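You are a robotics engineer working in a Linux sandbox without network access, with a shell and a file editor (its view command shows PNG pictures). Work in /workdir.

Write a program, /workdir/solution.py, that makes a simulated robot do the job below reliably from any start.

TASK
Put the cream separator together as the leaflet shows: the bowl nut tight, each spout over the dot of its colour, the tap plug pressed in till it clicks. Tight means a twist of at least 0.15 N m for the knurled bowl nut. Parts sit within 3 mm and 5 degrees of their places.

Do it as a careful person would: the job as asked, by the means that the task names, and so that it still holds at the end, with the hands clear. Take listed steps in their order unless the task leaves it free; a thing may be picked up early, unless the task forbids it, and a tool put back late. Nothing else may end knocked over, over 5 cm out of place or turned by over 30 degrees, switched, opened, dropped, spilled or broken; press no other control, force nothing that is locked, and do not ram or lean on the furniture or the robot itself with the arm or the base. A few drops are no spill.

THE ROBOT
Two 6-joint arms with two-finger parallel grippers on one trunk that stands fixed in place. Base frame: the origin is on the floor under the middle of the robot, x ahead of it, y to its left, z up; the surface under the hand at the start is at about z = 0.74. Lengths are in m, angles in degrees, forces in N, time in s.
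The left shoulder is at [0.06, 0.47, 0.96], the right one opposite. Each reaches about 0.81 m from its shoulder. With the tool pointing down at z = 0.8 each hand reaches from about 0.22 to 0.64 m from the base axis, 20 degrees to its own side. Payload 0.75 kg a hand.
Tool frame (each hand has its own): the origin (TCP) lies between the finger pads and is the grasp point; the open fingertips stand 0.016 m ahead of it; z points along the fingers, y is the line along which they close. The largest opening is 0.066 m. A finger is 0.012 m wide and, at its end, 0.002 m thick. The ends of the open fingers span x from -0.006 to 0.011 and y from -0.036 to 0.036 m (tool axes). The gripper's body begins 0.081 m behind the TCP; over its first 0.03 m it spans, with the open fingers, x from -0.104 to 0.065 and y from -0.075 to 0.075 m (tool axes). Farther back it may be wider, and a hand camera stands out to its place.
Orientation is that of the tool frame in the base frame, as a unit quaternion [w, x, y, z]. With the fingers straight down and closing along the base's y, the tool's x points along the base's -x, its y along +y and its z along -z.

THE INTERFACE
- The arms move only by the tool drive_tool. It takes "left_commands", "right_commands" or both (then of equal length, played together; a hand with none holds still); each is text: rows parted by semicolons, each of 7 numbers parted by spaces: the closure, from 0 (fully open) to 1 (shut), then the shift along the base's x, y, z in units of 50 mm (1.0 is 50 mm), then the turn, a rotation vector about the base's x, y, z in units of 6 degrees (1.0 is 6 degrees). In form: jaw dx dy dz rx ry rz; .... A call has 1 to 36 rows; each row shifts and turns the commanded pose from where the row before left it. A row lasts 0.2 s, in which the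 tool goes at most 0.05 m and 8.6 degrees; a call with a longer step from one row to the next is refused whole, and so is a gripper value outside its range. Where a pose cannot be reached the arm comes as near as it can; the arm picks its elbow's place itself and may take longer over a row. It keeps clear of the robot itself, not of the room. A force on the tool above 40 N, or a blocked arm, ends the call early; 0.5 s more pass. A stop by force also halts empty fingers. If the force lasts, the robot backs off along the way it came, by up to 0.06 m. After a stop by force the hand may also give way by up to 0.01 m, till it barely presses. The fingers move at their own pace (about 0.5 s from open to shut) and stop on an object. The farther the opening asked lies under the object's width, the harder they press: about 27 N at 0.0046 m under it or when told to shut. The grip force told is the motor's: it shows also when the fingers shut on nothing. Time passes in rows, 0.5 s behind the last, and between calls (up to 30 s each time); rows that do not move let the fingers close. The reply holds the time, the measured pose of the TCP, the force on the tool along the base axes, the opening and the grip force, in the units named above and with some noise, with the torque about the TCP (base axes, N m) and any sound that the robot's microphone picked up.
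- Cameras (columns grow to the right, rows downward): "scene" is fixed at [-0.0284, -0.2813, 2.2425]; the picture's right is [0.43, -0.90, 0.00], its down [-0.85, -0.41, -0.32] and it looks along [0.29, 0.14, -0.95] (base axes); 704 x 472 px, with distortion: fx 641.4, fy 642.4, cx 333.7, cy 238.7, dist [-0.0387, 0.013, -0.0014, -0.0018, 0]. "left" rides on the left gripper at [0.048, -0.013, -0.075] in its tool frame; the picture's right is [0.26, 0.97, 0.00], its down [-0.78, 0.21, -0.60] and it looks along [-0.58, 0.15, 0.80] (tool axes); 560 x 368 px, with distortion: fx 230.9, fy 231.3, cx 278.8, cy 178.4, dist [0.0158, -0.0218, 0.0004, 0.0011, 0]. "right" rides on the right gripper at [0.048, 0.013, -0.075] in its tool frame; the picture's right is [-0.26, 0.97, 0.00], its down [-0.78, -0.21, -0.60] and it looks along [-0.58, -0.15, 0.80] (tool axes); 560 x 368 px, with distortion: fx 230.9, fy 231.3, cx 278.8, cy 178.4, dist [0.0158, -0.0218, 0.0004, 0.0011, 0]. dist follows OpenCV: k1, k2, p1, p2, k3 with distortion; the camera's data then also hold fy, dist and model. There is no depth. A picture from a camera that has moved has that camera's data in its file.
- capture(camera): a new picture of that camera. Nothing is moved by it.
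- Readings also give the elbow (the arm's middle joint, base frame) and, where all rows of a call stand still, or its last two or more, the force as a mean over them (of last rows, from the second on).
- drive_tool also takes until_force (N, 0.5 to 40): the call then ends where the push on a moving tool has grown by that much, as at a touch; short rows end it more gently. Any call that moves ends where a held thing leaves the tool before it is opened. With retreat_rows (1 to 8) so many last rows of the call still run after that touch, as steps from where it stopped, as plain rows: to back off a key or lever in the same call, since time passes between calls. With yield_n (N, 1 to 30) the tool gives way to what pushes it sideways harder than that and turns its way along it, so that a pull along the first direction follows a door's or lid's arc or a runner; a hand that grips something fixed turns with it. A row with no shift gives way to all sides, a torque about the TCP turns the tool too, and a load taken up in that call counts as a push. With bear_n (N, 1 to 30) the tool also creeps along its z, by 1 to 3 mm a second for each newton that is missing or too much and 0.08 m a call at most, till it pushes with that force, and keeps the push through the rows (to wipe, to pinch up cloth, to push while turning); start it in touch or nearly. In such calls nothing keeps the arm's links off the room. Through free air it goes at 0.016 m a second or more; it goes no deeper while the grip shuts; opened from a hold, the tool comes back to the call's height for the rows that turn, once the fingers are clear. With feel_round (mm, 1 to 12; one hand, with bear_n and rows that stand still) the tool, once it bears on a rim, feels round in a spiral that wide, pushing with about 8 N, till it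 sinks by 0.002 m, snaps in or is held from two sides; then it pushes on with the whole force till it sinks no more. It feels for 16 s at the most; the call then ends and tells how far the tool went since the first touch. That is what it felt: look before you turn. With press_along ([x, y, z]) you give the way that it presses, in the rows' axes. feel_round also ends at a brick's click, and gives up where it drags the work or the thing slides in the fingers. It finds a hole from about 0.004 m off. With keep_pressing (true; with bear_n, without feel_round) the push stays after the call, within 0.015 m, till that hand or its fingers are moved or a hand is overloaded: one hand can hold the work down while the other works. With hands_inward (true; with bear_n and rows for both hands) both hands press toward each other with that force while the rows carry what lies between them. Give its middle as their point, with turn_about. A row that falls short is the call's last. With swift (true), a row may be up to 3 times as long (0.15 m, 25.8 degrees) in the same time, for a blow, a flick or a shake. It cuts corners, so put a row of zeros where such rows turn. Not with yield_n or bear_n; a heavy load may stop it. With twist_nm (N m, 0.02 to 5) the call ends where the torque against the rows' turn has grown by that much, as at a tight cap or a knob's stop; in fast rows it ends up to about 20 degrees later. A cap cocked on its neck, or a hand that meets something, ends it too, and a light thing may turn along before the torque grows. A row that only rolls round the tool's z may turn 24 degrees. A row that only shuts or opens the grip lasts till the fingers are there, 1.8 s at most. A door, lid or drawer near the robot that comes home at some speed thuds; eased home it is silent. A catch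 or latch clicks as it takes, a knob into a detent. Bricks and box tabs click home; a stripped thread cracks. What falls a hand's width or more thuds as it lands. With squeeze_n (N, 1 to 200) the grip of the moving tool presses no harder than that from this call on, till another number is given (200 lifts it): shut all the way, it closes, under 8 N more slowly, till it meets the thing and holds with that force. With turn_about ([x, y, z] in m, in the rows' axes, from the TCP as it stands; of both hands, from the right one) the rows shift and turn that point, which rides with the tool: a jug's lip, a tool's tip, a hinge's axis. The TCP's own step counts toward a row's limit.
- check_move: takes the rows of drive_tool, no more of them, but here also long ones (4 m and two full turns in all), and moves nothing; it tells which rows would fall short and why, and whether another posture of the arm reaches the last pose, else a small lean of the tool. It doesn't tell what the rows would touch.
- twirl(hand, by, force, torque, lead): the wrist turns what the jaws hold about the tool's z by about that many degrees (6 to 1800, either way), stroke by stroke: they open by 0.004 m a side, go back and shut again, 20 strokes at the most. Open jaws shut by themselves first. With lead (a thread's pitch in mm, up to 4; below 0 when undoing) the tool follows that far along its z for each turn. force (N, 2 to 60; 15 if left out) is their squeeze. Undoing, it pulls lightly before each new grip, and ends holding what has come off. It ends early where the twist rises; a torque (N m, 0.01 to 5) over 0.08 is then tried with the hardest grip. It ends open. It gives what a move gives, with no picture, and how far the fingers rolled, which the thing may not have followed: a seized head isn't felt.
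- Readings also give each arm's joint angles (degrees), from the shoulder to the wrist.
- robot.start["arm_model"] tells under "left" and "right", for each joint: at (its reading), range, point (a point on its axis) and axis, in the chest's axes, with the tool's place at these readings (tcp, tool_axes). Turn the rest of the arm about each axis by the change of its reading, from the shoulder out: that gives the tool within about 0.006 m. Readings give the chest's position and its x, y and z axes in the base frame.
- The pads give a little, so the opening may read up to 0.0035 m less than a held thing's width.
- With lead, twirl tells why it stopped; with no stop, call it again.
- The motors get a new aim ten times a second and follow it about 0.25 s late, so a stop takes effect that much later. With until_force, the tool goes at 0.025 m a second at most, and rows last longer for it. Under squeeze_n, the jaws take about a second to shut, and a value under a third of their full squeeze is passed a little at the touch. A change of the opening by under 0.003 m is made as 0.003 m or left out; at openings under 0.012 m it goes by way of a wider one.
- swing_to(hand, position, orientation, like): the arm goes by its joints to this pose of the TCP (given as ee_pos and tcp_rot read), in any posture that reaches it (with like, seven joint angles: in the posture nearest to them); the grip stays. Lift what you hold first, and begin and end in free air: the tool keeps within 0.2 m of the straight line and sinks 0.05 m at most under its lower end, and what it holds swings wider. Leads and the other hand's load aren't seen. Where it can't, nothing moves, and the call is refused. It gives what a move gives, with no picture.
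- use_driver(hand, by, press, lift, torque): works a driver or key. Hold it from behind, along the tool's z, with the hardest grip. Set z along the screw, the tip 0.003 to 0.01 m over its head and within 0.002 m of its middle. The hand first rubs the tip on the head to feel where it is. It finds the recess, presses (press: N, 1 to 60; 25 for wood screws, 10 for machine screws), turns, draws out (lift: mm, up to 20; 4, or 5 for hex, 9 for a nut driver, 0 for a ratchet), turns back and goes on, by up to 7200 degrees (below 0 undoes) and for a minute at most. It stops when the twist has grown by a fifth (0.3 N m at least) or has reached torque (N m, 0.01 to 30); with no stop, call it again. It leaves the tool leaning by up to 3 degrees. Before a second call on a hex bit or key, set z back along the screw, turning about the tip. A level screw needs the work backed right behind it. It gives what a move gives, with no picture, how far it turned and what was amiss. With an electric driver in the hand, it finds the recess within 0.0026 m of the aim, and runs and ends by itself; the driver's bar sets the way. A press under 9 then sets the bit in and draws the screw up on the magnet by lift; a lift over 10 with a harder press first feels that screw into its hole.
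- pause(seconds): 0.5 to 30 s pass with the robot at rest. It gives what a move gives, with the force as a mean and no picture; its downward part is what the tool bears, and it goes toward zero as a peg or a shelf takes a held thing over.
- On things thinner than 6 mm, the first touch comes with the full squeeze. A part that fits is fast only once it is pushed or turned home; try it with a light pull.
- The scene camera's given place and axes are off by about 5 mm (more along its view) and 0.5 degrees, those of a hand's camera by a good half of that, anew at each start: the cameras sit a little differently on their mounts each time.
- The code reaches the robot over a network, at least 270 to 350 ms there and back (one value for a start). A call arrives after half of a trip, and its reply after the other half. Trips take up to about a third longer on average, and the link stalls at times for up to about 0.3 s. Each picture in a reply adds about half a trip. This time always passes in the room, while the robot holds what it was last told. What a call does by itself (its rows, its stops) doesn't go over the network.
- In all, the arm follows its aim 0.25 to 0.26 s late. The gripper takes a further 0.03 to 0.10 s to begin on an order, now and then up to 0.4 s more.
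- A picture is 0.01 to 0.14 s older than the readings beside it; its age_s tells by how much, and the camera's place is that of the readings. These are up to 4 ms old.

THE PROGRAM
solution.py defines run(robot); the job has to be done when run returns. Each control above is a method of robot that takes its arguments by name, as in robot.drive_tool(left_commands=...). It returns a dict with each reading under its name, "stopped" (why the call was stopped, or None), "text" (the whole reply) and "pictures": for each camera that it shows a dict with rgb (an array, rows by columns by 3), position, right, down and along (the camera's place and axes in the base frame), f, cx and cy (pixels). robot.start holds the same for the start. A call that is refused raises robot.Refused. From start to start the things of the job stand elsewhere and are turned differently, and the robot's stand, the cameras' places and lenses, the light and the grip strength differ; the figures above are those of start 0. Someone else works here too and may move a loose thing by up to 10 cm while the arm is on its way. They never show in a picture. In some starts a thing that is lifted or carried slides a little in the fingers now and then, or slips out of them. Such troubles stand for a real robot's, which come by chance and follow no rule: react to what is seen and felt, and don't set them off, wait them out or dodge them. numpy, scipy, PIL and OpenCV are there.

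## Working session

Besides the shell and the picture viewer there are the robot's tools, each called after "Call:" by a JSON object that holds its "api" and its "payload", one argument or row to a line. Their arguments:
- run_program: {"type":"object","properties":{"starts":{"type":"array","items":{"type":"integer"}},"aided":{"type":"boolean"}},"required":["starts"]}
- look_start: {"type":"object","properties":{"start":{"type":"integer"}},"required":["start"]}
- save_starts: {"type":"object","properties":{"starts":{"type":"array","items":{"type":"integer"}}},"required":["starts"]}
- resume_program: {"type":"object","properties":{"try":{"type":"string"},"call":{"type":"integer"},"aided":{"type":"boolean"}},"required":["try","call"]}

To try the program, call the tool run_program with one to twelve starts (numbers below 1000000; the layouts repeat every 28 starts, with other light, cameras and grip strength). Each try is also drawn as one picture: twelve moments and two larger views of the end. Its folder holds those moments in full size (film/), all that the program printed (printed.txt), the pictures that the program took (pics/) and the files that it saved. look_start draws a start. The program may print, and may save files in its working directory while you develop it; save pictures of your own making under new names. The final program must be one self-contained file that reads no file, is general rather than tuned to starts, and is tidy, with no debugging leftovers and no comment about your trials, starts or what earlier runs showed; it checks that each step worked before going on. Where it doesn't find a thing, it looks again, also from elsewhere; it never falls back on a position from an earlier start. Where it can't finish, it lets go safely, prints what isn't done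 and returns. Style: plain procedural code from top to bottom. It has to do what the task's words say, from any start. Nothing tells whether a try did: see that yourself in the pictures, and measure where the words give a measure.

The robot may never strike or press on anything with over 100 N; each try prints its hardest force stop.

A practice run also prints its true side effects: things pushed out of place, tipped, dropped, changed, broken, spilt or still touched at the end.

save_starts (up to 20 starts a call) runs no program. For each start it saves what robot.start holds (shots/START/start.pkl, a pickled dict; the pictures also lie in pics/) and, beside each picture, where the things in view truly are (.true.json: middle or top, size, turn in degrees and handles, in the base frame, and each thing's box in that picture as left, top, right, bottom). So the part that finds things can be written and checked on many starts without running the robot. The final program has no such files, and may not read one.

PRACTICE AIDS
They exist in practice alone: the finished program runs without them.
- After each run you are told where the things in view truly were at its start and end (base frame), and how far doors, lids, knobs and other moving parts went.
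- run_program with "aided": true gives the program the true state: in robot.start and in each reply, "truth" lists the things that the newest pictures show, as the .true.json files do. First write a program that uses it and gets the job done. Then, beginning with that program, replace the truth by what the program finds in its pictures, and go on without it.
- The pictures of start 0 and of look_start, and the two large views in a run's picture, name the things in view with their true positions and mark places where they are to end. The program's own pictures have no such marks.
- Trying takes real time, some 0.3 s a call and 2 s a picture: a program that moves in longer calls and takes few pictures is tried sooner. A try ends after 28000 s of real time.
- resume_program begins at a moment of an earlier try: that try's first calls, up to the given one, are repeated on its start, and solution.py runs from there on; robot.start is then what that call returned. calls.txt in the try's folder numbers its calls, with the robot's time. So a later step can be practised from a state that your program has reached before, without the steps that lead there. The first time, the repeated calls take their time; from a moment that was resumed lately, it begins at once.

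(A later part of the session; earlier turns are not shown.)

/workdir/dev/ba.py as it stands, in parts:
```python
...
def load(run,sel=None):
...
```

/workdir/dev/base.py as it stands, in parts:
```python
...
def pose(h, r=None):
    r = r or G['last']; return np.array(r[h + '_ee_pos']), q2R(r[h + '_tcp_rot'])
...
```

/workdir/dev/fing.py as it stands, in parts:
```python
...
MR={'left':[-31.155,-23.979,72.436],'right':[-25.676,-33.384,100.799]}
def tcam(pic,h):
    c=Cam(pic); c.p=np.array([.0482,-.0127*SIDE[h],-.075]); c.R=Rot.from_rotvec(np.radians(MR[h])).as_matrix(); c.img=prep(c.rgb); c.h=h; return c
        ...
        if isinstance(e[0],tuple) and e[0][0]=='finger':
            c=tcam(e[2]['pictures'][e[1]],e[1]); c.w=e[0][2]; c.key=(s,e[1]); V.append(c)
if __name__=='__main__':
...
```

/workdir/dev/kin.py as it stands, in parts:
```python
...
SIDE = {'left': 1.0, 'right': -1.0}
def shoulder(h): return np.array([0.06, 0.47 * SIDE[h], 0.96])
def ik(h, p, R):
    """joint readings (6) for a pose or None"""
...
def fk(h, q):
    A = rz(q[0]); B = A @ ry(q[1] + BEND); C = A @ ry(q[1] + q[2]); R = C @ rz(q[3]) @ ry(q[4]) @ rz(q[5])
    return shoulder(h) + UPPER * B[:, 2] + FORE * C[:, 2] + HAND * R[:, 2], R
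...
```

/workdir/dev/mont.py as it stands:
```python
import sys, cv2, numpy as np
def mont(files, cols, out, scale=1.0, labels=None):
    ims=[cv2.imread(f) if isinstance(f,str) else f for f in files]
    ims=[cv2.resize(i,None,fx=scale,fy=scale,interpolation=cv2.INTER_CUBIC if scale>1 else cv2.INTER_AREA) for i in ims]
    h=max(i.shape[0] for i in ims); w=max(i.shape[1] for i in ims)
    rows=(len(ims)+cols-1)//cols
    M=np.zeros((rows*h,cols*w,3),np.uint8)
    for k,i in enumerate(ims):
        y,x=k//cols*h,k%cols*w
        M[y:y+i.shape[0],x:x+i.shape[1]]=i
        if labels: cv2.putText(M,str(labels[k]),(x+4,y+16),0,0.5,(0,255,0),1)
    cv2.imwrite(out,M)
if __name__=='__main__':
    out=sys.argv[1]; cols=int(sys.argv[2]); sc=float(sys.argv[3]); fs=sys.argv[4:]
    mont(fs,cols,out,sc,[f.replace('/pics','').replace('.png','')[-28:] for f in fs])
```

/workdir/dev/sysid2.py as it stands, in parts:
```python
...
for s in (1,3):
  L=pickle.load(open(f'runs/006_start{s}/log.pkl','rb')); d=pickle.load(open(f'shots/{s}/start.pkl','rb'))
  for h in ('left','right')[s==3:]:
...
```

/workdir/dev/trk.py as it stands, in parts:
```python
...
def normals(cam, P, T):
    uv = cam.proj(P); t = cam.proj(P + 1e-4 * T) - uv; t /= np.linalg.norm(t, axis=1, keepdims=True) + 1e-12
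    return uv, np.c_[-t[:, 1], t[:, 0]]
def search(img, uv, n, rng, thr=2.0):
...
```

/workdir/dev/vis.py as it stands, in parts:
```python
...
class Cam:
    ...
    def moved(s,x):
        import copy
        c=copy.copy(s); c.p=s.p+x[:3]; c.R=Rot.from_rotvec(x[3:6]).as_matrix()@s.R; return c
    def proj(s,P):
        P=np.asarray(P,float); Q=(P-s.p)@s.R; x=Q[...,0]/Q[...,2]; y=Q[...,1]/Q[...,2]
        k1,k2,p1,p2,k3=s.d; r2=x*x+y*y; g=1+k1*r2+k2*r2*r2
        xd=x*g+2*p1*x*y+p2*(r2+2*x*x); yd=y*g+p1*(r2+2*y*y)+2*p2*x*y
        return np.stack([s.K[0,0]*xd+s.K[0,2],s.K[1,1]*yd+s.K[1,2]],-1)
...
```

View /workdir/tmp/m.png

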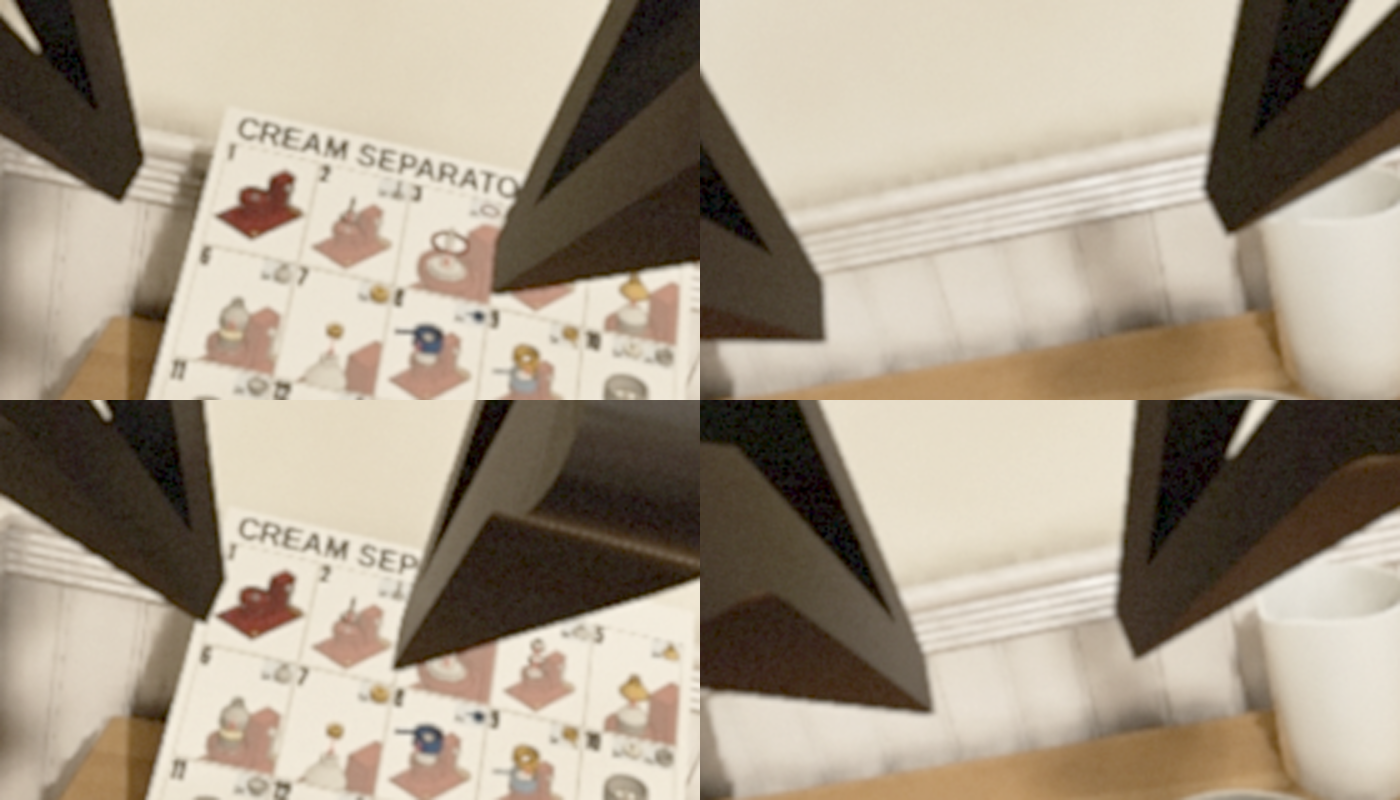

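```bash
cd /workdir; cat > dev/fing2.py <<'E'
import sys; sys.path.insert(0,'dev')
from fing import *
for s in range(30):
    d=pickle.load(open(f'shots/{s}/start.pkl','rb'))
    for h in SIDE:
        c=tcam(d['pictures'][h],h); c.w=0.066; c.key=(s,h); V.append(c)
V=[v for v in V if v.w>0.01]
def lines(c):
    """2-D polyline D,A,B,E for each finger from the dark mask"""
    m=(cv2.GaussianBlur(c.rgb,(0,0),0.8).max(2)<38).astype(np.uint8); out={}
    return m
# model in mm: D, A, B, E  (x, dy, z)
X=np.array([[-15,0,-40],[0,0,8],[8,0,10],[18,22,-30]],float)
def tri(obs):
    def res(x): return np.concatenate([V[i].moved(np.r_[x[3:6],0,0,0]).proj([x[0],sd*(V[i].w/2+x[1]),x[2]])-[559-X/1.2,367-Y/1.2] for i,sd,X,Y in obs])
def pts(X,c,sd,n=(26,6,26)):
    Q=X/1000+[0,c.w/2,0]; Q=Q*[1,sd,1]; P=[];T=[]
    for i in range(3):
        u=np.linspace(0.05,0.95,n[i]) if i!=1 else np.linspace(0.25,0.75,n[i]); P.append(Q[i]+u[:,None]*(Q[i+1]-Q[i])); T.append(np.tile((Q[i+1]-Q[i])/np.linalg.norm(Q[i+1]-Q[i]),(n[i],1)))
    return np.concatenate(P),np.concatenate(T)
# first guess from clicks in start 1, left camera
def click(x):
    X=x[:12].reshape(4,3); o=[]
    for i,sd,k,a,b in [(0,-1,1,421,268),(0,1,1,246,228),(2,-1,1,372,262),(2,1,1,286,246),(0,-1,2,418,297),(0,1,2,238,252),(2,-1,2,370,285),(2,1,2,279,263)]:
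        o+=list(V[i].moved(np.r_[x[12:]/1000,0,0,0]).proj((X[k]/1000+[0,V[i].w/2,0])*[1,sd,1])-[559-a/1.2,367-b/1.2])
    for i,sd,k,j,a,b in [(0,-1,0,1,530,30),(0,1,0,1,195,20),(2,-1,0,1,455,30),(2,1,0,1,260,10),(0,-1,3,2,600,272),(0,1,3,2,130,180),(2,-1,3,2,500,250),(2,1,3,2,160,182)]:
        u=V[i].moved(np.r_[x[12:]/1000,0,0,0]).proj((X[[k,j]]/1000+[0,V[i].w/2,0])*[1,sd,1]); d=u[1]-u[0]; d/=np.linalg.norm(d); e=np.array([559-a/1.2,367-b/1.2])-u[0]; o.append(d[0]*e[1]-d[1]*e[0])
    return np.r_[o,x[12:]/3,X[0,2]+35,X[3,2]+25]
s=least_squares(click,np.r_[X.ravel(),0,0,0]); X=s.x[:12].reshape(4,3); print(X,s.x[12:],s.fun.round(1))
keys=sorted({v.key for v in V}); MO={k:np.zeros(6) for k in keys}
def both(X,c): 
    a=[pts(X,c,sd) for sd in (1,-1)]; return np.concatenate([a[0][0],a[1][0]]),np.concatenate([a[0][1],a[1][1]])
def side_sign(c,X):
    P,T=both(X,c); uv,n=normals(c,P,T); return np.repeat([1,-1],len(P)//2)
for k in keys:
    c=[v for v in V if v.key==k][0]; P,T=both(X,c); g=np.sqrt(cv2.GaussianBlur(c.rgb.max(2).astype(np.float32),(0,0),1.2)); uv,n=normals(c,P,T); sg=side_sign(c,X); best=None
    for dx in np.arange(-8,8.1,.7):
      for dy in np.arange(-8,8.1,.7):
        for dz in (-4,-2,0,2,4):
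          x=np.r_[(c.R@[dx,dy,dz])/1000,0,0,0]; u=c.moved(x).proj(P); a=(u+2*n).round().astype(int); b=(u-2*n).round().astype(int); a=np.clip(a,0,[559,367]); b=np.clip(b,0,[559,367])
          sc=np.abs(np.mean(np.clip(sg*(g[a[:,1],a[:,0]]-g[b[:,1],b[:,0]]),-3,3)))
          if best is None or sc>best[0]: best=(sc,x)
    MO[k]=best[1]
for rng in (5,3,2,2,1.5):
    obs=[]
    for c in V:
        cc=c.moved(MO[c.key]); P,T=both(X,c); uv,n=normals(cc,P,T); off,g=search(c.img,uv,n,rng,5); m=(g>0)&(uv.min(1)>4)&(uv[:,0]<555)&(uv[:,1]<363); obs.append((c,uv+off[:,None]*n,n,m))
    for it in range(3):
        N=12+6*len(keys); A=np.zeros((N,N)); b=np.zeros(N); R=[]
        for c,q,n,m in obs:
            f=lambda X,mo:(((c.moved(mo).proj(both(X,c)[0])-q)*n).sum(1))[m]
            mo=MO[c.key]; r=f(X,mo); J=[(f(X+np.eye(12)[j].reshape(4,3)*.01,mo)-r)/.01 for j in range(12)]+[(f(X,mo+np.eye(6)[j]*1e-5)-r)/1e-5 for j in range(6)]
            J=np.array(J).T; I=np.r_[np.arange(12),12+6*keys.index(c.key)+np.arange(6)]; W=1/(1+(r/(0.15*rng+.1))**2)
            A[np.ix_(I,I)]+=J.T@(J*W[:,None]); b[I]-=J.T@(W*r); R+=list(r)
        d=np.r_[np.array([0,0,100,0,0,0,0,0,0,0,0,100])+1e-3,np.tile([1/.002**2]*3+[1/.004**2]*3,len(keys))]; b[12:]-=d[12:]*np.concatenate([MO[k] for k in keys])
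        x=np.linalg.solve(A+np.diag(d),b); X=X+x[:12].reshape(4,3)
        for i,k in enumerate(keys): MO[k]=MO[k]+x[12+6*i:18+6*i]
    print(rng,len(R),np.median(np.abs(R)))
print(X.round(2))
for h in SIDE:
    M=np.array([MO[k] for k in keys if k[1]==h])*[1e3,1e3,1e3,57.3,57.3,57.3]; print(h,M.mean(0).round(2),M.std(0).round(2)); print(M[:6].round(2))
pickle.dump((X,MO),open('tmp/fing.pkl','wb'))
def dr(c):
    im=cv2.resize((255*(c.rgb[...,::-1]/255.)**0.5).astype(np.uint8),None,fx=2,fy=2,interpolation=cv2.INTER_CUBIC)
    for u in c.moved(MO[c.key]).proj(both(X,c)[0]): cv2.circle(im,tuple(((u+.25)*2).round().astype(int)),1,(0,255,0),-1)
    return cv2.rotate(im,cv2.ROTATE_180)
mont([dr(V[i]) for i in (0,6,30,41)],2,'tmp/m.png',0.7)
E
python dev/fing2.py
```

```text
[[-18.623    4.0997 -35.0293]
 [ -2.5185  -0.145    9.8378]
 [  4.4893   0.8415  14.6353]
 [  7.9099  28.2938 -24.8164]] [ 0.0002 -3.7281 -1.3884] [ 1.1 -2.6  0.5 -2.9 -0.5  1.3 -0.1  4.4  0.4  0.8 -0.1 -0.6 -0.3  0.3  0.3  0.4  4.7  3.8 -3.8 -1.8 -4.4 -3.4  2.7 -0.2  0.  -1.2 -0.5 -0.   0.2]
5 9590 0.1902222781999251
3 9665 0.14348757212450386
2 9577 0.13475830844021258
2 9540 0.13533344825090307
1.5 9519 0.1334122020330996
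[[-19.16   5.12 -35.02]
 [ -1.15   0.15  15.09]
 [  8.54   0.63  16.58]
 [ 16.7   19.3  -24.86]]
left [ 0.32 -0.29 -0.09 -0.02  0.01 -0.1 ] [2.74 2.27 2.54 0.13 0.07 0.16]
[[-4.24 -0.19  1.11  0.02 -0.05 -0.26]
 [ 3.73 -4.7   0.65 -0.21 -0.15 -0.2 ]
 [-1.25 -1.79  5.98  0.24  0.14 -0.17]
 [-0.41  1.49  2.29  0.23  0.12 -0.34]
 [ 4.47  2.39 -2.84 -0.2   0.07  0.05]
 [ 0.38  3.12 -2.78 -0.1  -0.1  -0.18]]
right [-0.32  0.75  0.08 -0.08 -0.01  0.07] [2.16 1.75 2.81 0.12 0.09 0.14]
[[ 0.38  2.47 -2.1   0.05 -0.02 -0.11]
 [-4.04 -1.73  3.39 -0.4   0.17  0.37]
 [-3.56  0.64 -0.53 -0.17  0.05  0.2 ]
 [-0.79  1.43  1.92 -0.19  0.21  0.17]
 [-2.15  1.61  3.04 -0.12 -0.04  0.16]
 [ 1.55  1.06 -5.49 -0.1  -0.06  0.11]]
```

View /workdir/tmp/m.png

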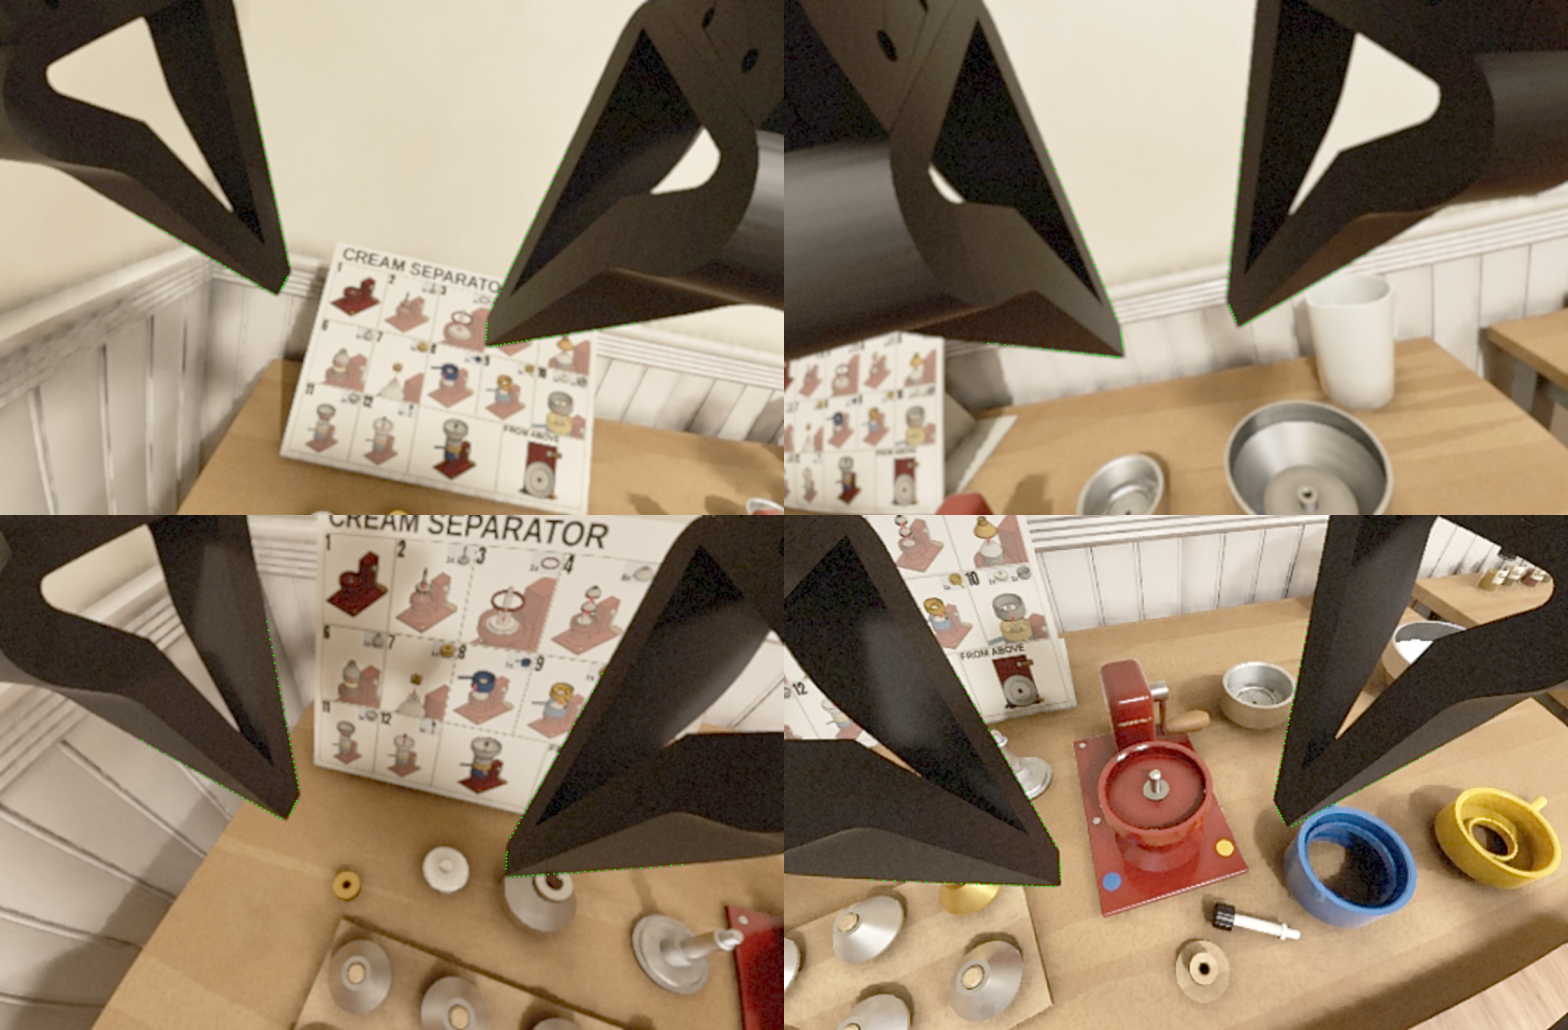

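```bash
cd /workdir; cat > dev/fing3.py <<'E'
import sys; sys.path.insert(0,'dev')
from fing import *
X,MO=pickle.load(open('tmp/fing.pkl','rb'))
def mask(c,H):
    cc=c.moved(MO[c.key]); m=np.zeros((368,560),np.uint8)
    for sd in (1,-1):
        for hull in H:
            Q=((hull/1000+[0,c.w/2,0])*[1,sd,1]-cc.p)@cc.R; uv=Q[:,:2]/np.maximum(Q[:,2:],0.003)*231+[278.8,178.4]
            cv2.fillConvexPoly(m,cv2.convexHull(uv.round().astype(np.int32)),1)
    return m
D=X[1]+(X[0]-X[1])*1.6; E=X[2]+(X[3]-X[2])*1.5
def H(x):
    K=x.reshape(-1,3)
    return [np.array([X[1],X[2],D,E,D+[0,25,0]]),np.r_[K,[D]]]
dark=[cv2.morphologyEx((cv2.GaussianBlur(c.rgb,(0,0),1).max(2)<50).astype(np.uint8),cv2.MORPH_OPEN,np.ones((5,5))) for c in V]
for d in dark: d[:120]=0
def cost(x): 
    o=0
    for c,d in zip(V,dark): m=mask(c,H(x)); o+=6*(d>m).sum()+m.sum()
    return o/len(V)
x=np.array([[22,6,-36],[22,30,-36],[26,6,-50],[26,30,-50],[-19,30,-70.]]).ravel(); b=cost(x)
for st in (4,2,2,1,1):
    for j in range(len(x)):
        for sg in (1,-1):
            while True:
                y=x.copy(); y[j]+=sg*st; cb=cost(y)
                if cb<b: x,b=y,cb
                else: break
print(b,H(x))
def dr(c):
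    im=(255*(c.rgb[...,::-1]/255.)**0.5).astype(np.uint8); cs,_=cv2.findContours(mask(c,H(x)),0,1); cv2.drawContours(im,cs,-1,(0,255,0),1)
    return cv2.rotate(im,cv2.ROTATE_180)
mont([dr(V[i]) for i in (0,2,4,5,8,9)],3,'tmp/m.png',0.8)
E
python dev/fing3.py
cat > dev/sysid3.py <<'E'
exec(open('dev/base.py').read()); exec(open('dev/kin.py').read())
def jac(h,q):
    p,R=fk(h,q); J=[]
    for j in range(6):
        p2,R2=fk(h,q+np.eye(6)[j]*1e-3); J.append(np.r_[p2-p,Rot.from_matrix(R2@R.T).as_rotvec()]/np.radians(1e-3))
    return np.array(J).T
for s in (1,2,3):
  L=pickle.load(open(f'runs/006_start{s}/log.pkl','rb'))
  for h in ('left','right'):
    E=[e for e in L if e[0] in('dir',) and e[1]==h]; rows=[]
    for e in E:
        q=ik(h,*pose(h,e[3])); tau=jac(h,q).T@np.r_[e[3][h+'_mean force'],e[3][h+'_wrist_torque']]; rows.append(np.r_[q,q-e[2],tau])
    r=np.array(rows); a,b=r[::2],r[1::2]; sg=np.sign(a[:,:6]-b[:,:6]); de=(a[:,6:12]-b[:,6:12])*sg/2; dt=(a[:,12:]-b[:,12:])*sg/2
    print(s,h,'f deg',-de.mean(0).round(2),'sd',de.std(0).round(2),'tau',dt.mean(0).round(2),'K Nm/rad',(dt.mean(0)/np.radians(de.mean(0))).round(0))
    if h=='left' and s<3:
        arm=np.array([(fk(h,q)[0]-shoulder(h)) for q in a[:,:6]]); reach=np.hypot(arm[:,0],arm[:,1]); k=np.argsort(reach)
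        print(np.c_[reach,a[:,1],a[:,1]+a[:,2],-de[:,1:3],dt[:,1:3],((a+b)/2)[:,[7,8,10,13,14,16]]][k].round(2))
E
python dev/sysid3.py
```

```text
82727.26666666666 [array([[ -1.148 ,   0.1511,  15.0906],
       [  8.5365,   0.6257,  16.5783],
       [-29.9651,   8.0951, -65.0861],
       [ 20.7772,  28.643 , -45.5741],
       [-29.9651,  33.0951, -65.0861]]), array([[ 16.    ,  23.    , -36.    ],
       [ 23.    ,  32.    , -39.    ],
       [ 35.    ,   5.    , -59.    ],
       [ 32.    ,  18.    , -78.    ],
       [-19.    ,  31.    , -70.    ],
       [-29.9651,   8.0951, -65.0861]])]
1 left f deg [0.16 0.97 0.41 0.16 0.25 0.18] sd [0.07 0.18 0.12 0.15 0.15 0.15] tau [-0.18 -1.45 -2.61 -0.05  0.35 -0.02] K Nm/rad [ 66.  86. 367.  20. -80.   8.]
[[  0.31 -12.06  96.25   0.88   0.6    0.52  -3.67   0.75  -0.6    1.13   0.31   0.04  -0.18]
 [  0.33 -26.23 103.92   0.82   0.34  -1.8   -2.02  -0.14   0.44  -0.29   0.44   0.22   0.03]
 [  0.35 -12.56 106.7    0.9    0.53   0.44  -3.66   0.43  -0.15   1.09   0.4    0.14  -0.08]
 [  0.35 -16.97 112.36   0.75   0.38  -1.95  -1.93  -0.47   0.43  -0.14   0.25  -0.05  -0.08]
 [  0.38  -9.71 111.95   0.89   0.33  -2.2   -2.1    0.26  -0.09   1.04   0.38   0.07  -0.13]
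 [  0.38 -22.94  95.36   0.74   0.52  -2.37  -2.44   0.05   0.3   -0.02   0.43   0.19  -0.01]
 [  0.39  -9.53 106.44   0.79   0.23   0.18  -3.51  -0.32   0.47   0.06   0.4    0.08  -0.1 ]
 [  0.39   1.93  93.35   0.99   0.47  -1.98  -1.44   0.37   0.13   0.28   0.58   0.38   0.01]
 [  0.43   5.37 101.65   1.07   0.37  -2.27  -1.84   0.77   0.26   0.33   0.32  -0.03  -0.16]
 [  0.45   7.71 101.69   1.02   0.53   0.57  -4.14   0.36   0.73  -0.67   0.57   0.15  -0.11]
 [  0.48   0.35 112.85   0.96   0.43  -0.28  -3.14   0.62   0.36   0.01   0.62   0.35   0.09]
 [  0.54  33.68  88.22   1.18   0.37  -2.91  -2.     0.99   0.19  -0.39   0.49   0.12  -0.17]
 [  0.59  31.93 104.47   1.21   0.47  -2.9   -2.12   0.6    0.82  -0.26   0.48   0.1   -0.05]
 [  0.62  33.11  89.95   1.37   0.13  -3.33  -2.49   1.32   0.12   0.39   0.48   0.    -0.16]]
1 right f deg [0.12 1.03 0.33 0.14 0.25 0.13] sd [0.11 0.17 0.15 0.22 0.12 0.26] tau [-0.34 -0.81 -2.9  -0.   -0.49 -0.03] K Nm/rad [155.  45. 498.   1. 112.  15.]
2 left f deg [0.16 0.9  0.34 0.16 0.25 0.13] sd [0.15 0.12 0.11 0.13 0.15 0.2 ] tau [-0.27 -0.36 -2.74 -0.19 -0.74 -0.02] K Nm/rad [ 95.  23. 467.  69. 168.  10.]
[[  0.24 -42.55  91.75   0.6    0.27  -1.08  -1.39  -0.41  -0.17  -0.02   0.29   0.1   -0.17]
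 [  0.29 -33.99  95.92   0.78   0.56   0.45  -3.14  -0.23   0.02   0.03   0.29   0.09  -0.05]
 [  0.31 -14.78 115.14   0.9    0.45   0.25  -3.11   0.21  -0.31   1.41   0.21  -0.02  -0.18]
 [  0.32 -13.85 101.52   0.85   0.14  -1.43  -1.11  -0.01  -0.04   0.47   0.39   0.26  -0.05]
 [  0.34   0.84 113.48   0.84   0.33   0.13  -3.3    0.3    0.07   0.46   0.3   -0.05  -0.19]
 [  0.36 -12.35 118.25   1.06   0.14  -1.79  -1.56   0.47  -0.21   1.52   0.48   0.19  -0.11]
 [  0.36   2.62 106.13   0.85   0.32   0.17  -3.21   0.72  -0.11   0.45   0.43   0.2   -0.11]
 [  0.41  14.57 106.31   0.89   0.34   0.3   -3.7    0.38   0.45  -0.21   0.42  -0.    -0.24]
 [  0.41  -4.37  94.37   0.81   0.3    0.22  -3.37   0.46  -0.11  -0.02   0.35  -0.1   -0.25]
 [  0.42  -1.57 113.44   0.99   0.43  -2.07  -1.57   0.52   0.18   0.59   0.49   0.1   -0.09]
 [  0.42   2.09  97.6    0.94   0.28   0.46  -3.69   0.52   0.17  -0.15   0.38  -0.02  -0.16]
 [  0.43  -0.33 108.93   0.89   0.38  -1.96  -1.46   1.06  -0.77   1.72   0.48   0.1   -0.1 ]
 [  0.47  15.76  82.38   1.09   0.39   0.97  -4.33   1.03  -0.42   0.61   0.42  -0.09  -0.26]
 [  0.52  18.83  90.2    1.07   0.38   0.4   -3.38   0.66   0.66  -0.2    0.56   0.12  -0.16]]
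2 right f deg [0.06 0.93 0.37 0.16 0.13 0.07] sd [0.11 0.08 0.16 0.15 0.13 0.16] tau [-0.13 -1.7  -2.81 -0.02  0.45 -0.01] K Nm/rad [ 133.  105.  440.    9. -205.    9.]
3 left f deg [0.17 1.06 0.36 0.11 0.18 0.18] sd [0.11 0.18 0.25 0.12 0.2  0.13] tau [-0.15 -1.01 -2.81  0.12 -0.11 -0.02] K Nm/rad [ 51.  55. 444. -58.  36.   5.]
3 right f deg [0.16 0.86 0.37 0.03 0.19 0.18] sd [0.11 0.2  0.18 0.17 0.13 0.21] tau [-0.21 -1.25 -2.61 -0.02 -0.2  -0.03] K Nm/rad [ 74.  84. 409.  31.  61.   9.]
```

View /workdir/tmp/m.png

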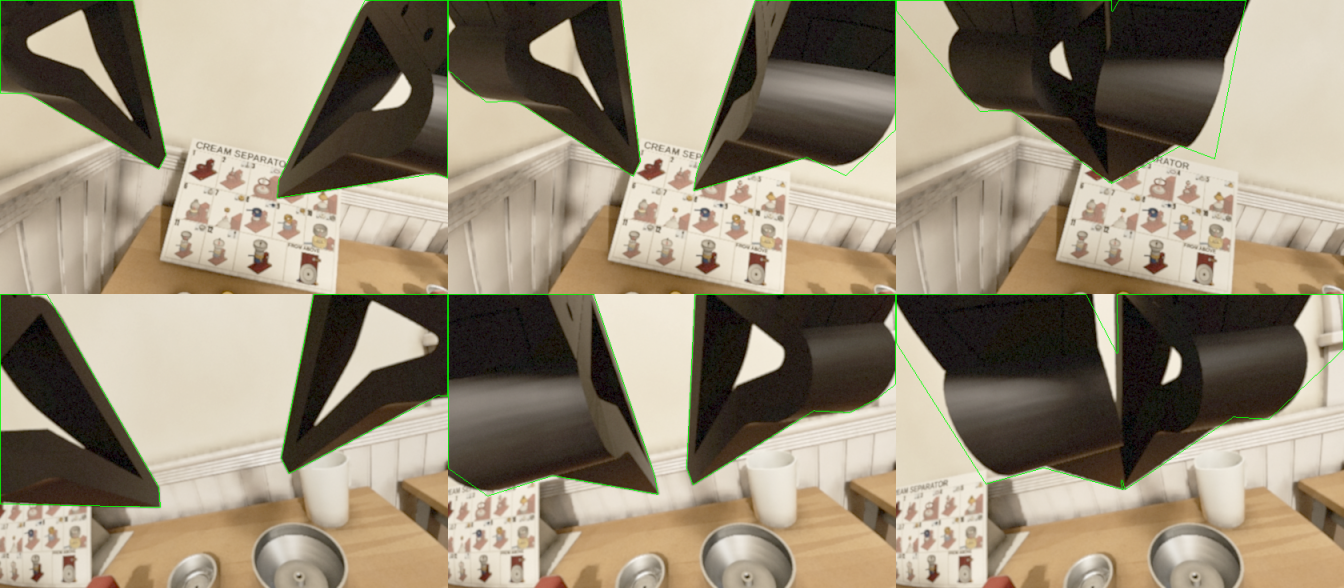

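```bash
cd /workdir
cat > dev/t1.py <<'E'
exec(open('dev/base.py').read()); exec(open('dev/kin.py').read())
for s,h in ((1,'left'),(2,'right')):
  L=pickle.load(open(f'runs/006_start{s}/log.pkl','rb'))
  E=[e for e in L if e[0] in('small','settle') and e[1]==h]; q0=E[0][2]
  for e in E:
    J=np.array(e[3][h+'_joint angles'])[[0,1,3,4,5,6]]*([-1,1,1,-1,1,-1] if h=='left' else 1)
    print(e[0],e[3]['time'],round((e[2]-q0)[0],1),(ik(h,*pose(h,e[3]))-q0).round(2),(J-q0).round(1))
E
python dev/t1.py
```

```text
small 32.3 0.0 [-0.02 -0.33  0.73 -1.32 -0.6   0.94] [-0.  -0.3  0.7 -1.2 -0.5  1. ]
small 34.0 -0.3 [-0.02 -0.19  0.58 -1.56 -0.4   1.01] [-0.  -0.2  0.7 -1.4 -0.4  1. ]
small 35.8 -0.6 [-0.35 -0.3   0.64 -1.67 -1.04  0.51] [-0.3 -0.2  0.5 -1.8 -0.7  0.7]
small 37.5 -0.9 [-0.63 -0.25  0.27 -1.91 -0.99  0.26] [-0.6 -0.2  0.2 -1.9 -0.8  0.4]
small 39.1 -1.2 [-0.93 -0.2  -0.32 -2.14 -1.02 -0.05] [-0.9 -0.2 -0.3 -2.3 -0.9  0.1]
small 40.8 -1.5 [-1.15 -0.21 -0.47 -2.9  -1.57 -0.08] [-1.1 -0.2 -0.5 -2.9 -1.4 -0.1]
small 42.5 -1.8 [-1.64 -0.25 -0.88 -2.82 -1.81 -0.76] [-1.6 -0.2 -0.9 -2.8 -1.6 -0.7]
small 44.2 -2.1 [-1.84 -0.27 -1.03 -3.39 -2.15 -0.77] [-1.8 -0.3 -1.  -3.3 -2.1 -0.8]
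small 45.8 -2.4 [-2.09 -0.39 -1.43 -3.69 -2.69 -1.13] [-2.  -0.3 -1.5 -3.7 -2.5 -1. ]
small 47.5 -2.7 [-2.36 -0.47 -1.66 -3.96 -2.58 -1.36] [-2.3 -0.5 -1.6 -4.  -2.5 -1.4]
small 49.2 -3.0 [-2.75 -0.84 -1.76 -4.05 -2.87 -1.95] [-2.7 -0.8 -1.8 -4.  -2.7 -2. ]
small 50.8 -2.7 [-2.58 -0.9  -1.79 -4.2  -3.17 -1.72] [-2.6 -0.8 -1.8 -4.2 -3.  -1.6]
small 52.5 -2.4 [-2.23 -0.88 -1.82 -4.11 -2.66 -1.13] [-2.2 -0.9 -1.8 -4.1 -2.5 -1.2]
small 54.2 -2.1 [-2.04 -1.01 -1.36 -3.64 -2.74 -0.98] [-2.  -0.9 -1.5 -3.6 -2.5 -0.9]
small 55.9 -1.8 [-1.75 -0.99 -1.09 -3.25 -2.61 -0.6 ] [-1.7 -0.9 -1.1 -3.4 -2.5 -0.4]
small 57.7 -1.5 [-1.39 -1.04 -0.32 -3.35 -2.38 -0.01] [-1.4 -1.  -0.4 -3.3 -2.3 -0. ]
small 59.3 -1.2 [-1.09 -0.95 -0.16 -3.06 -2.21  0.24] [-1.  -1.  -0.1 -3.2 -2.1  0.4]
small 61.0 -0.9 [-0.74 -1.02  0.06 -2.67 -1.66  0.71] [-0.7 -0.9 -0.  -2.7 -1.4  0.8]
small 62.6 -0.6 [-0.45 -0.82  0.07 -2.04 -1.07  0.87] [-0.4 -0.8  0.2 -2.  -1.1  0.9]
small 64.4 -0.3 [-0.16 -0.75  0.44 -2.06 -1.03  1.21] [-0.1 -0.8  0.6 -2.  -1.   1.2]
small 66.1 0.0 [ 0.24 -0.4   0.71 -1.95 -0.69  1.73] [ 0.3 -0.4  0.7 -1.9 -0.5  1.8]
settle 67.3 -3.0 [-2.59 -0.76 -1.61 -4.5  -2.91 -0.98] [-2.6 -0.8 -1.5 -4.4 -2.9 -1. ]
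settle 68.3 -3.0 [-2.63 -0.87 -1.61 -4.42 -3.07 -1.16] [-2.6 -0.9 -1.6 -4.4 -2.9 -1. ]
settle 69.5 -3.0 [-2.64 -0.9  -1.74 -4.39 -2.9  -1.2 ] [-2.6 -0.9 -1.6 -4.4 -2.9 -1. ]
settle 70.5 -3.0 [-2.61 -0.98 -1.62 -4.58 -3.12 -0.98] [-2.6 -0.9 -1.7 -4.4 -2.9 -1. ]
settle 71.6 -3.0 [-2.65 -1.07 -1.58 -4.46 -3.16 -1.09] [-2.6 -1.  -1.7 -4.4 -2.9 -1. ]
small 222.0 0.0 [-0.74 -1.17  0.6   2.55 -0.33 -2.9 ] [-0.8 -1.1  0.6  2.7 -0.2 -3.1]
small 223.7 -0.3 [-0.77 -1.02  0.4   2.39  0.04 -3.16] [-0.8 -1.   0.5  2.3  0.1 -3.1]
small 225.3 -0.6 [-0.96 -1.06  0.37  1.67 -0.13 -2.73] [-1.  -1.   0.3  1.6 -0.  -2.7]
small 226.9 -0.9 [-1.31 -1.03 -0.01  1.37 -0.4  -3.13] [-1.4 -1.  -0.   1.5 -0.3 -3.3]
small 228.6 -1.2 [-1.57 -0.97 -0.18  1.42 -0.97 -3.68] [-1.6 -1.  -0.1  1.5 -0.9 -3.8]
small 230.2 -1.5 [-2.   -0.98 -0.93  1.49 -1.01 -4.29] [-2.1 -1.  -0.9  1.6 -0.9 -4.5]
small 231.9 -1.8 [-2.2  -1.02 -1.28  0.84 -1.07 -4.33] [-2.2 -1.  -1.3  0.7 -0.9 -4.2]
small 233.5 -2.1 [-2.5  -1.05 -1.39  0.8  -1.18 -4.65] [-2.5 -1.  -1.4  0.7 -1.1 -4.7]
small 235.1 -2.4 [-2.66 -1.06 -1.58  0.31 -2.03 -4.87] [-2.7 -1.  -1.6  0.1 -1.9 -4.8]
small 236.8 -2.7 [-2.93 -1.01 -2.36 -0.26 -1.91 -4.91] [-3.  -1.1 -2.2  0.1 -1.9 -5.3]
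small 238.4 -3.0 [-3.28 -1.14 -2.27 -0.09 -2.62 -5.9 ] [-3.3 -1.1 -2.2 -0.2 -2.5 -5.7]
small 240.1 -2.7 [-3.26 -1.18 -2.36 -0.06 -2.28 -5.72] [-3.3 -1.2 -2.3 -0.1 -2.2 -5.7]
small 241.7 -2.4 [-2.91 -1.23 -2.24  0.08 -2.23 -5.18] [-2.9 -1.2 -2.2  0.1 -2.2 -5.2]
small 243.4 -2.1 [-2.58 -1.4  -1.25  0.21 -2.51 -4.39] [-2.6 -1.3 -1.4  0.3 -2.3 -4.6]
small 245.0 -1.8 [-2.24 -1.31 -1.43  0.27 -1.8  -3.98] [-2.3 -1.3 -1.4  0.3 -1.7 -4.1]
small 246.7 -1.5 [-1.97 -1.3  -1.49  0.41 -1.3  -3.57] [-2.  -1.3 -1.3  0.6 -1.4 -3.8]
small 248.3 -1.2 [-1.74 -1.37 -0.9   1.18 -1.33 -3.4 ] [-1.8 -1.3 -0.9  1.2 -1.2 -3.4]
small 250.0 -0.9 [-1.42 -1.32 -0.54  1.25 -1.14 -2.91] [-1.4 -1.3 -0.5  1.2 -1.1 -2.9]
small 251.6 -0.6 [-1.25 -1.34 -0.22  2.17 -0.63 -3.26] [-1.2 -1.3 -0.2  2.  -0.5 -3.2]
small 253.2 -0.3 [-0.93 -1.17  0.22  2.19 -0.48 -2.71] [-1.  -1.1  0.2  2.2 -0.4 -2.8]
small 254.9 0.0 [-0.45 -0.72  0.31  1.66 -0.08 -1.79] [-0.5 -0.7  0.3  1.8  0.1 -2. ]
settle 256.2 -3.0 [-3.52 -0.95 -2.97 -0.11 -1.57 -5.61] [-3.6 -0.9 -2.9 -0.  -1.6 -5.8]
settle 257.3 -3.0 [-3.53 -1.08 -3.    0.02 -2.1  -5.8 ] [-3.6 -1.1 -2.9 -0.  -2.1 -5.9]
settle 258.3 -3.0 [-3.55 -1.08 -3.06  0.04 -2.04 -5.84] [-3.6 -1.1 -2.9 -0.  -2.1 -5.9]
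settle 259.3 -3.0 [-3.56 -1.17 -2.93 -0.   -2.22 -5.87] [-3.6 -1.2 -2.9 -0.  -2.1 -5.9]
settle 260.4 -3.0 [-3.55 -1.24 -2.88 -0.09 -2.28 -5.81] [-3.6 -1.2 -2.9 -0.  -2.1 -5.9]
```

```bash
cd /workdir; cat > dev/t1.py <<'E'
import sys; sys.path.insert(0,'dev')
from fing import *
L=pickle.load(open('runs/005_start0/log.pkl','rb'))
for e in L[:37]:
    h=e[1]; c=Cam(e[2]['pictures'][h]); Rm=Rot.from_rotvec(np.radians(MR[h])).as_matrix(); R=c.R@Rm.T; p=c.p-R@[.0482,-.0127*SIDE[h],-.075]
    d=e[0][5]; pr,Rr=pose(h,d); J=np.array(d[h+'_joint angles'])[[0,1,3,4,5,6]]*([-1,1,1,-1,1,-1] if h=='left' else 1)
    if e[0][1]==10 or e[0][1]==40: print(h,((p-pr)*1000).round(1),(R.T@(p-pr)*1000).round(1),((fk(h,J)[0]-pr)*1000).round(1),(ik(h,p,R)-J).round(2),(ik(h,p,R)/(360/4096)%1).round(1))
E
python dev/t1.py
```

```text
left [-0.5  0.2 -0.1] [ 0.5 -0.2  0. ] [-0.5  0.   0.4] [ 0.03 -0.02  0.17 -0.02 -0.27 -0.07] [0.7 0.1 0.7 0.1 0.5 0.7]
left [-0.5  0.1 -0.1] [ 0.4 -0.4  0. ] [-0.4 -0.2  0.1] [ 0.03 -0.11  0.24 -0.08 -0.27 -0.08] [0.7 0.1 0.9 0.  0.9 0.4]
left [-0.4  0.1 -0.3] [ 0.4 -0.2  0.2] [0.1 0.5 0. ] [-0.02 -0.12  0.31 -0.13 -0.31  0.03] [0.3 0.  0.9 0.3 0.6 0.6]
left [-0.6 -0.1 -0.2] [ 0.4 -0.5 -0. ] [-0.3 -0.3 -0.3] [ 0.01 -0.06  0.15 -0.37 -0.2   0.18] [0.4 0.7 0.9 0.2 0.1 0.1]
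left [-0.3 -0.1  0.2] [ 0.2 -0.2 -0.3] [0.  0.1 0.4] [-0.01 -0.1   0.23 -0.08 -0.27  0.02] [0.3 0.3 0.5 0.7 0.8 0.7]
left [ 0.   0.  -0.4] [0.  0.1 0.4] [ 0.  -0.1  0.4] [ 0.05  0.04  0.11 -0.09 -0.21  0.07] [0.9 0.2 0.4 0.2 0.1 0. ]
left [-0.2  0.1 -0.4] [ 0.3 -0.   0.4] [-0.3  0.3 -0.2] [ 0.02  0.01  0.08 -0.1  -0.23  0.13] [0.2 0.4 0.1 0.4 0.6 0.2]
left [-0.5  0.  -0.2] [ 0.5 -0.1  0.1] [-0.1 -0.2  0.1] [ 0.11 -0.01  0.12 -0.15 -0.14  0.22] [0.  0.1 0.8 0.5 0.2 0.1]
right [ 0.6 -0.2  0.4] [-0.4 -0.6 -0.3] [-0.1 -0.3 -0.1] [-0.04  0.06 -0.19 -0.04  0.1   0.05] [0.  0.7 0.1 0.4 0.2 0.5]
right [0.4 0.2 0.4] [-0.6 -0.1 -0. ] [-0.1 -0.2  0.2] [-0.02  0.11 -0.2  -0.03  0.14  0.01] [0.1 1.  0.4 0.2 0.2 0. ]
right [ 0.6 -0.4  0.2] [ 0.  -0.8 -0.3] [-0.2 -0.3 -0.4] [-0.1  -0.03 -0.1  -0.03  0.11  0.05] [0.7 0.4 0.4 0.5 0.6 0.4]
right [-0.3 -0.4  0.7] [ 0.3 -0.1 -0.8] [-0.5 -0.1  0. ] [ 0.   -0.23  0.12 -0.14 -0.16  0.06] [0.1 0.3 0.2 0.1 0.6 0.2]
right [ 0.3 -0.1  0.2] [-0.3 -0.2 -0.1] [-0.6  0.1 -0. ] [-0.01  0.1  -0.11 -0.15 -0.08  0.14] [0.1 0.7 0.3 0.4 0.8 0.2]
right [ 0.3 -0.3  0.1] [-0.2 -0.3 -0. ] [ 0.2 -0.1  0.2] [ 0.02  0.05 -0.07 -0.12  0.1   0.1 ] [0.3 0.5 0.8 0.9 0.8 0.9]
right [ 0.3 -0.1  0.6] [-0.4 -0.  -0.5] [-0.4 -0.2  0.2] [ 0.06  0.02 -0.1  -0.1  -0.03  0.04] [1.  0.9 0.4 0.  1.  0.4]
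```

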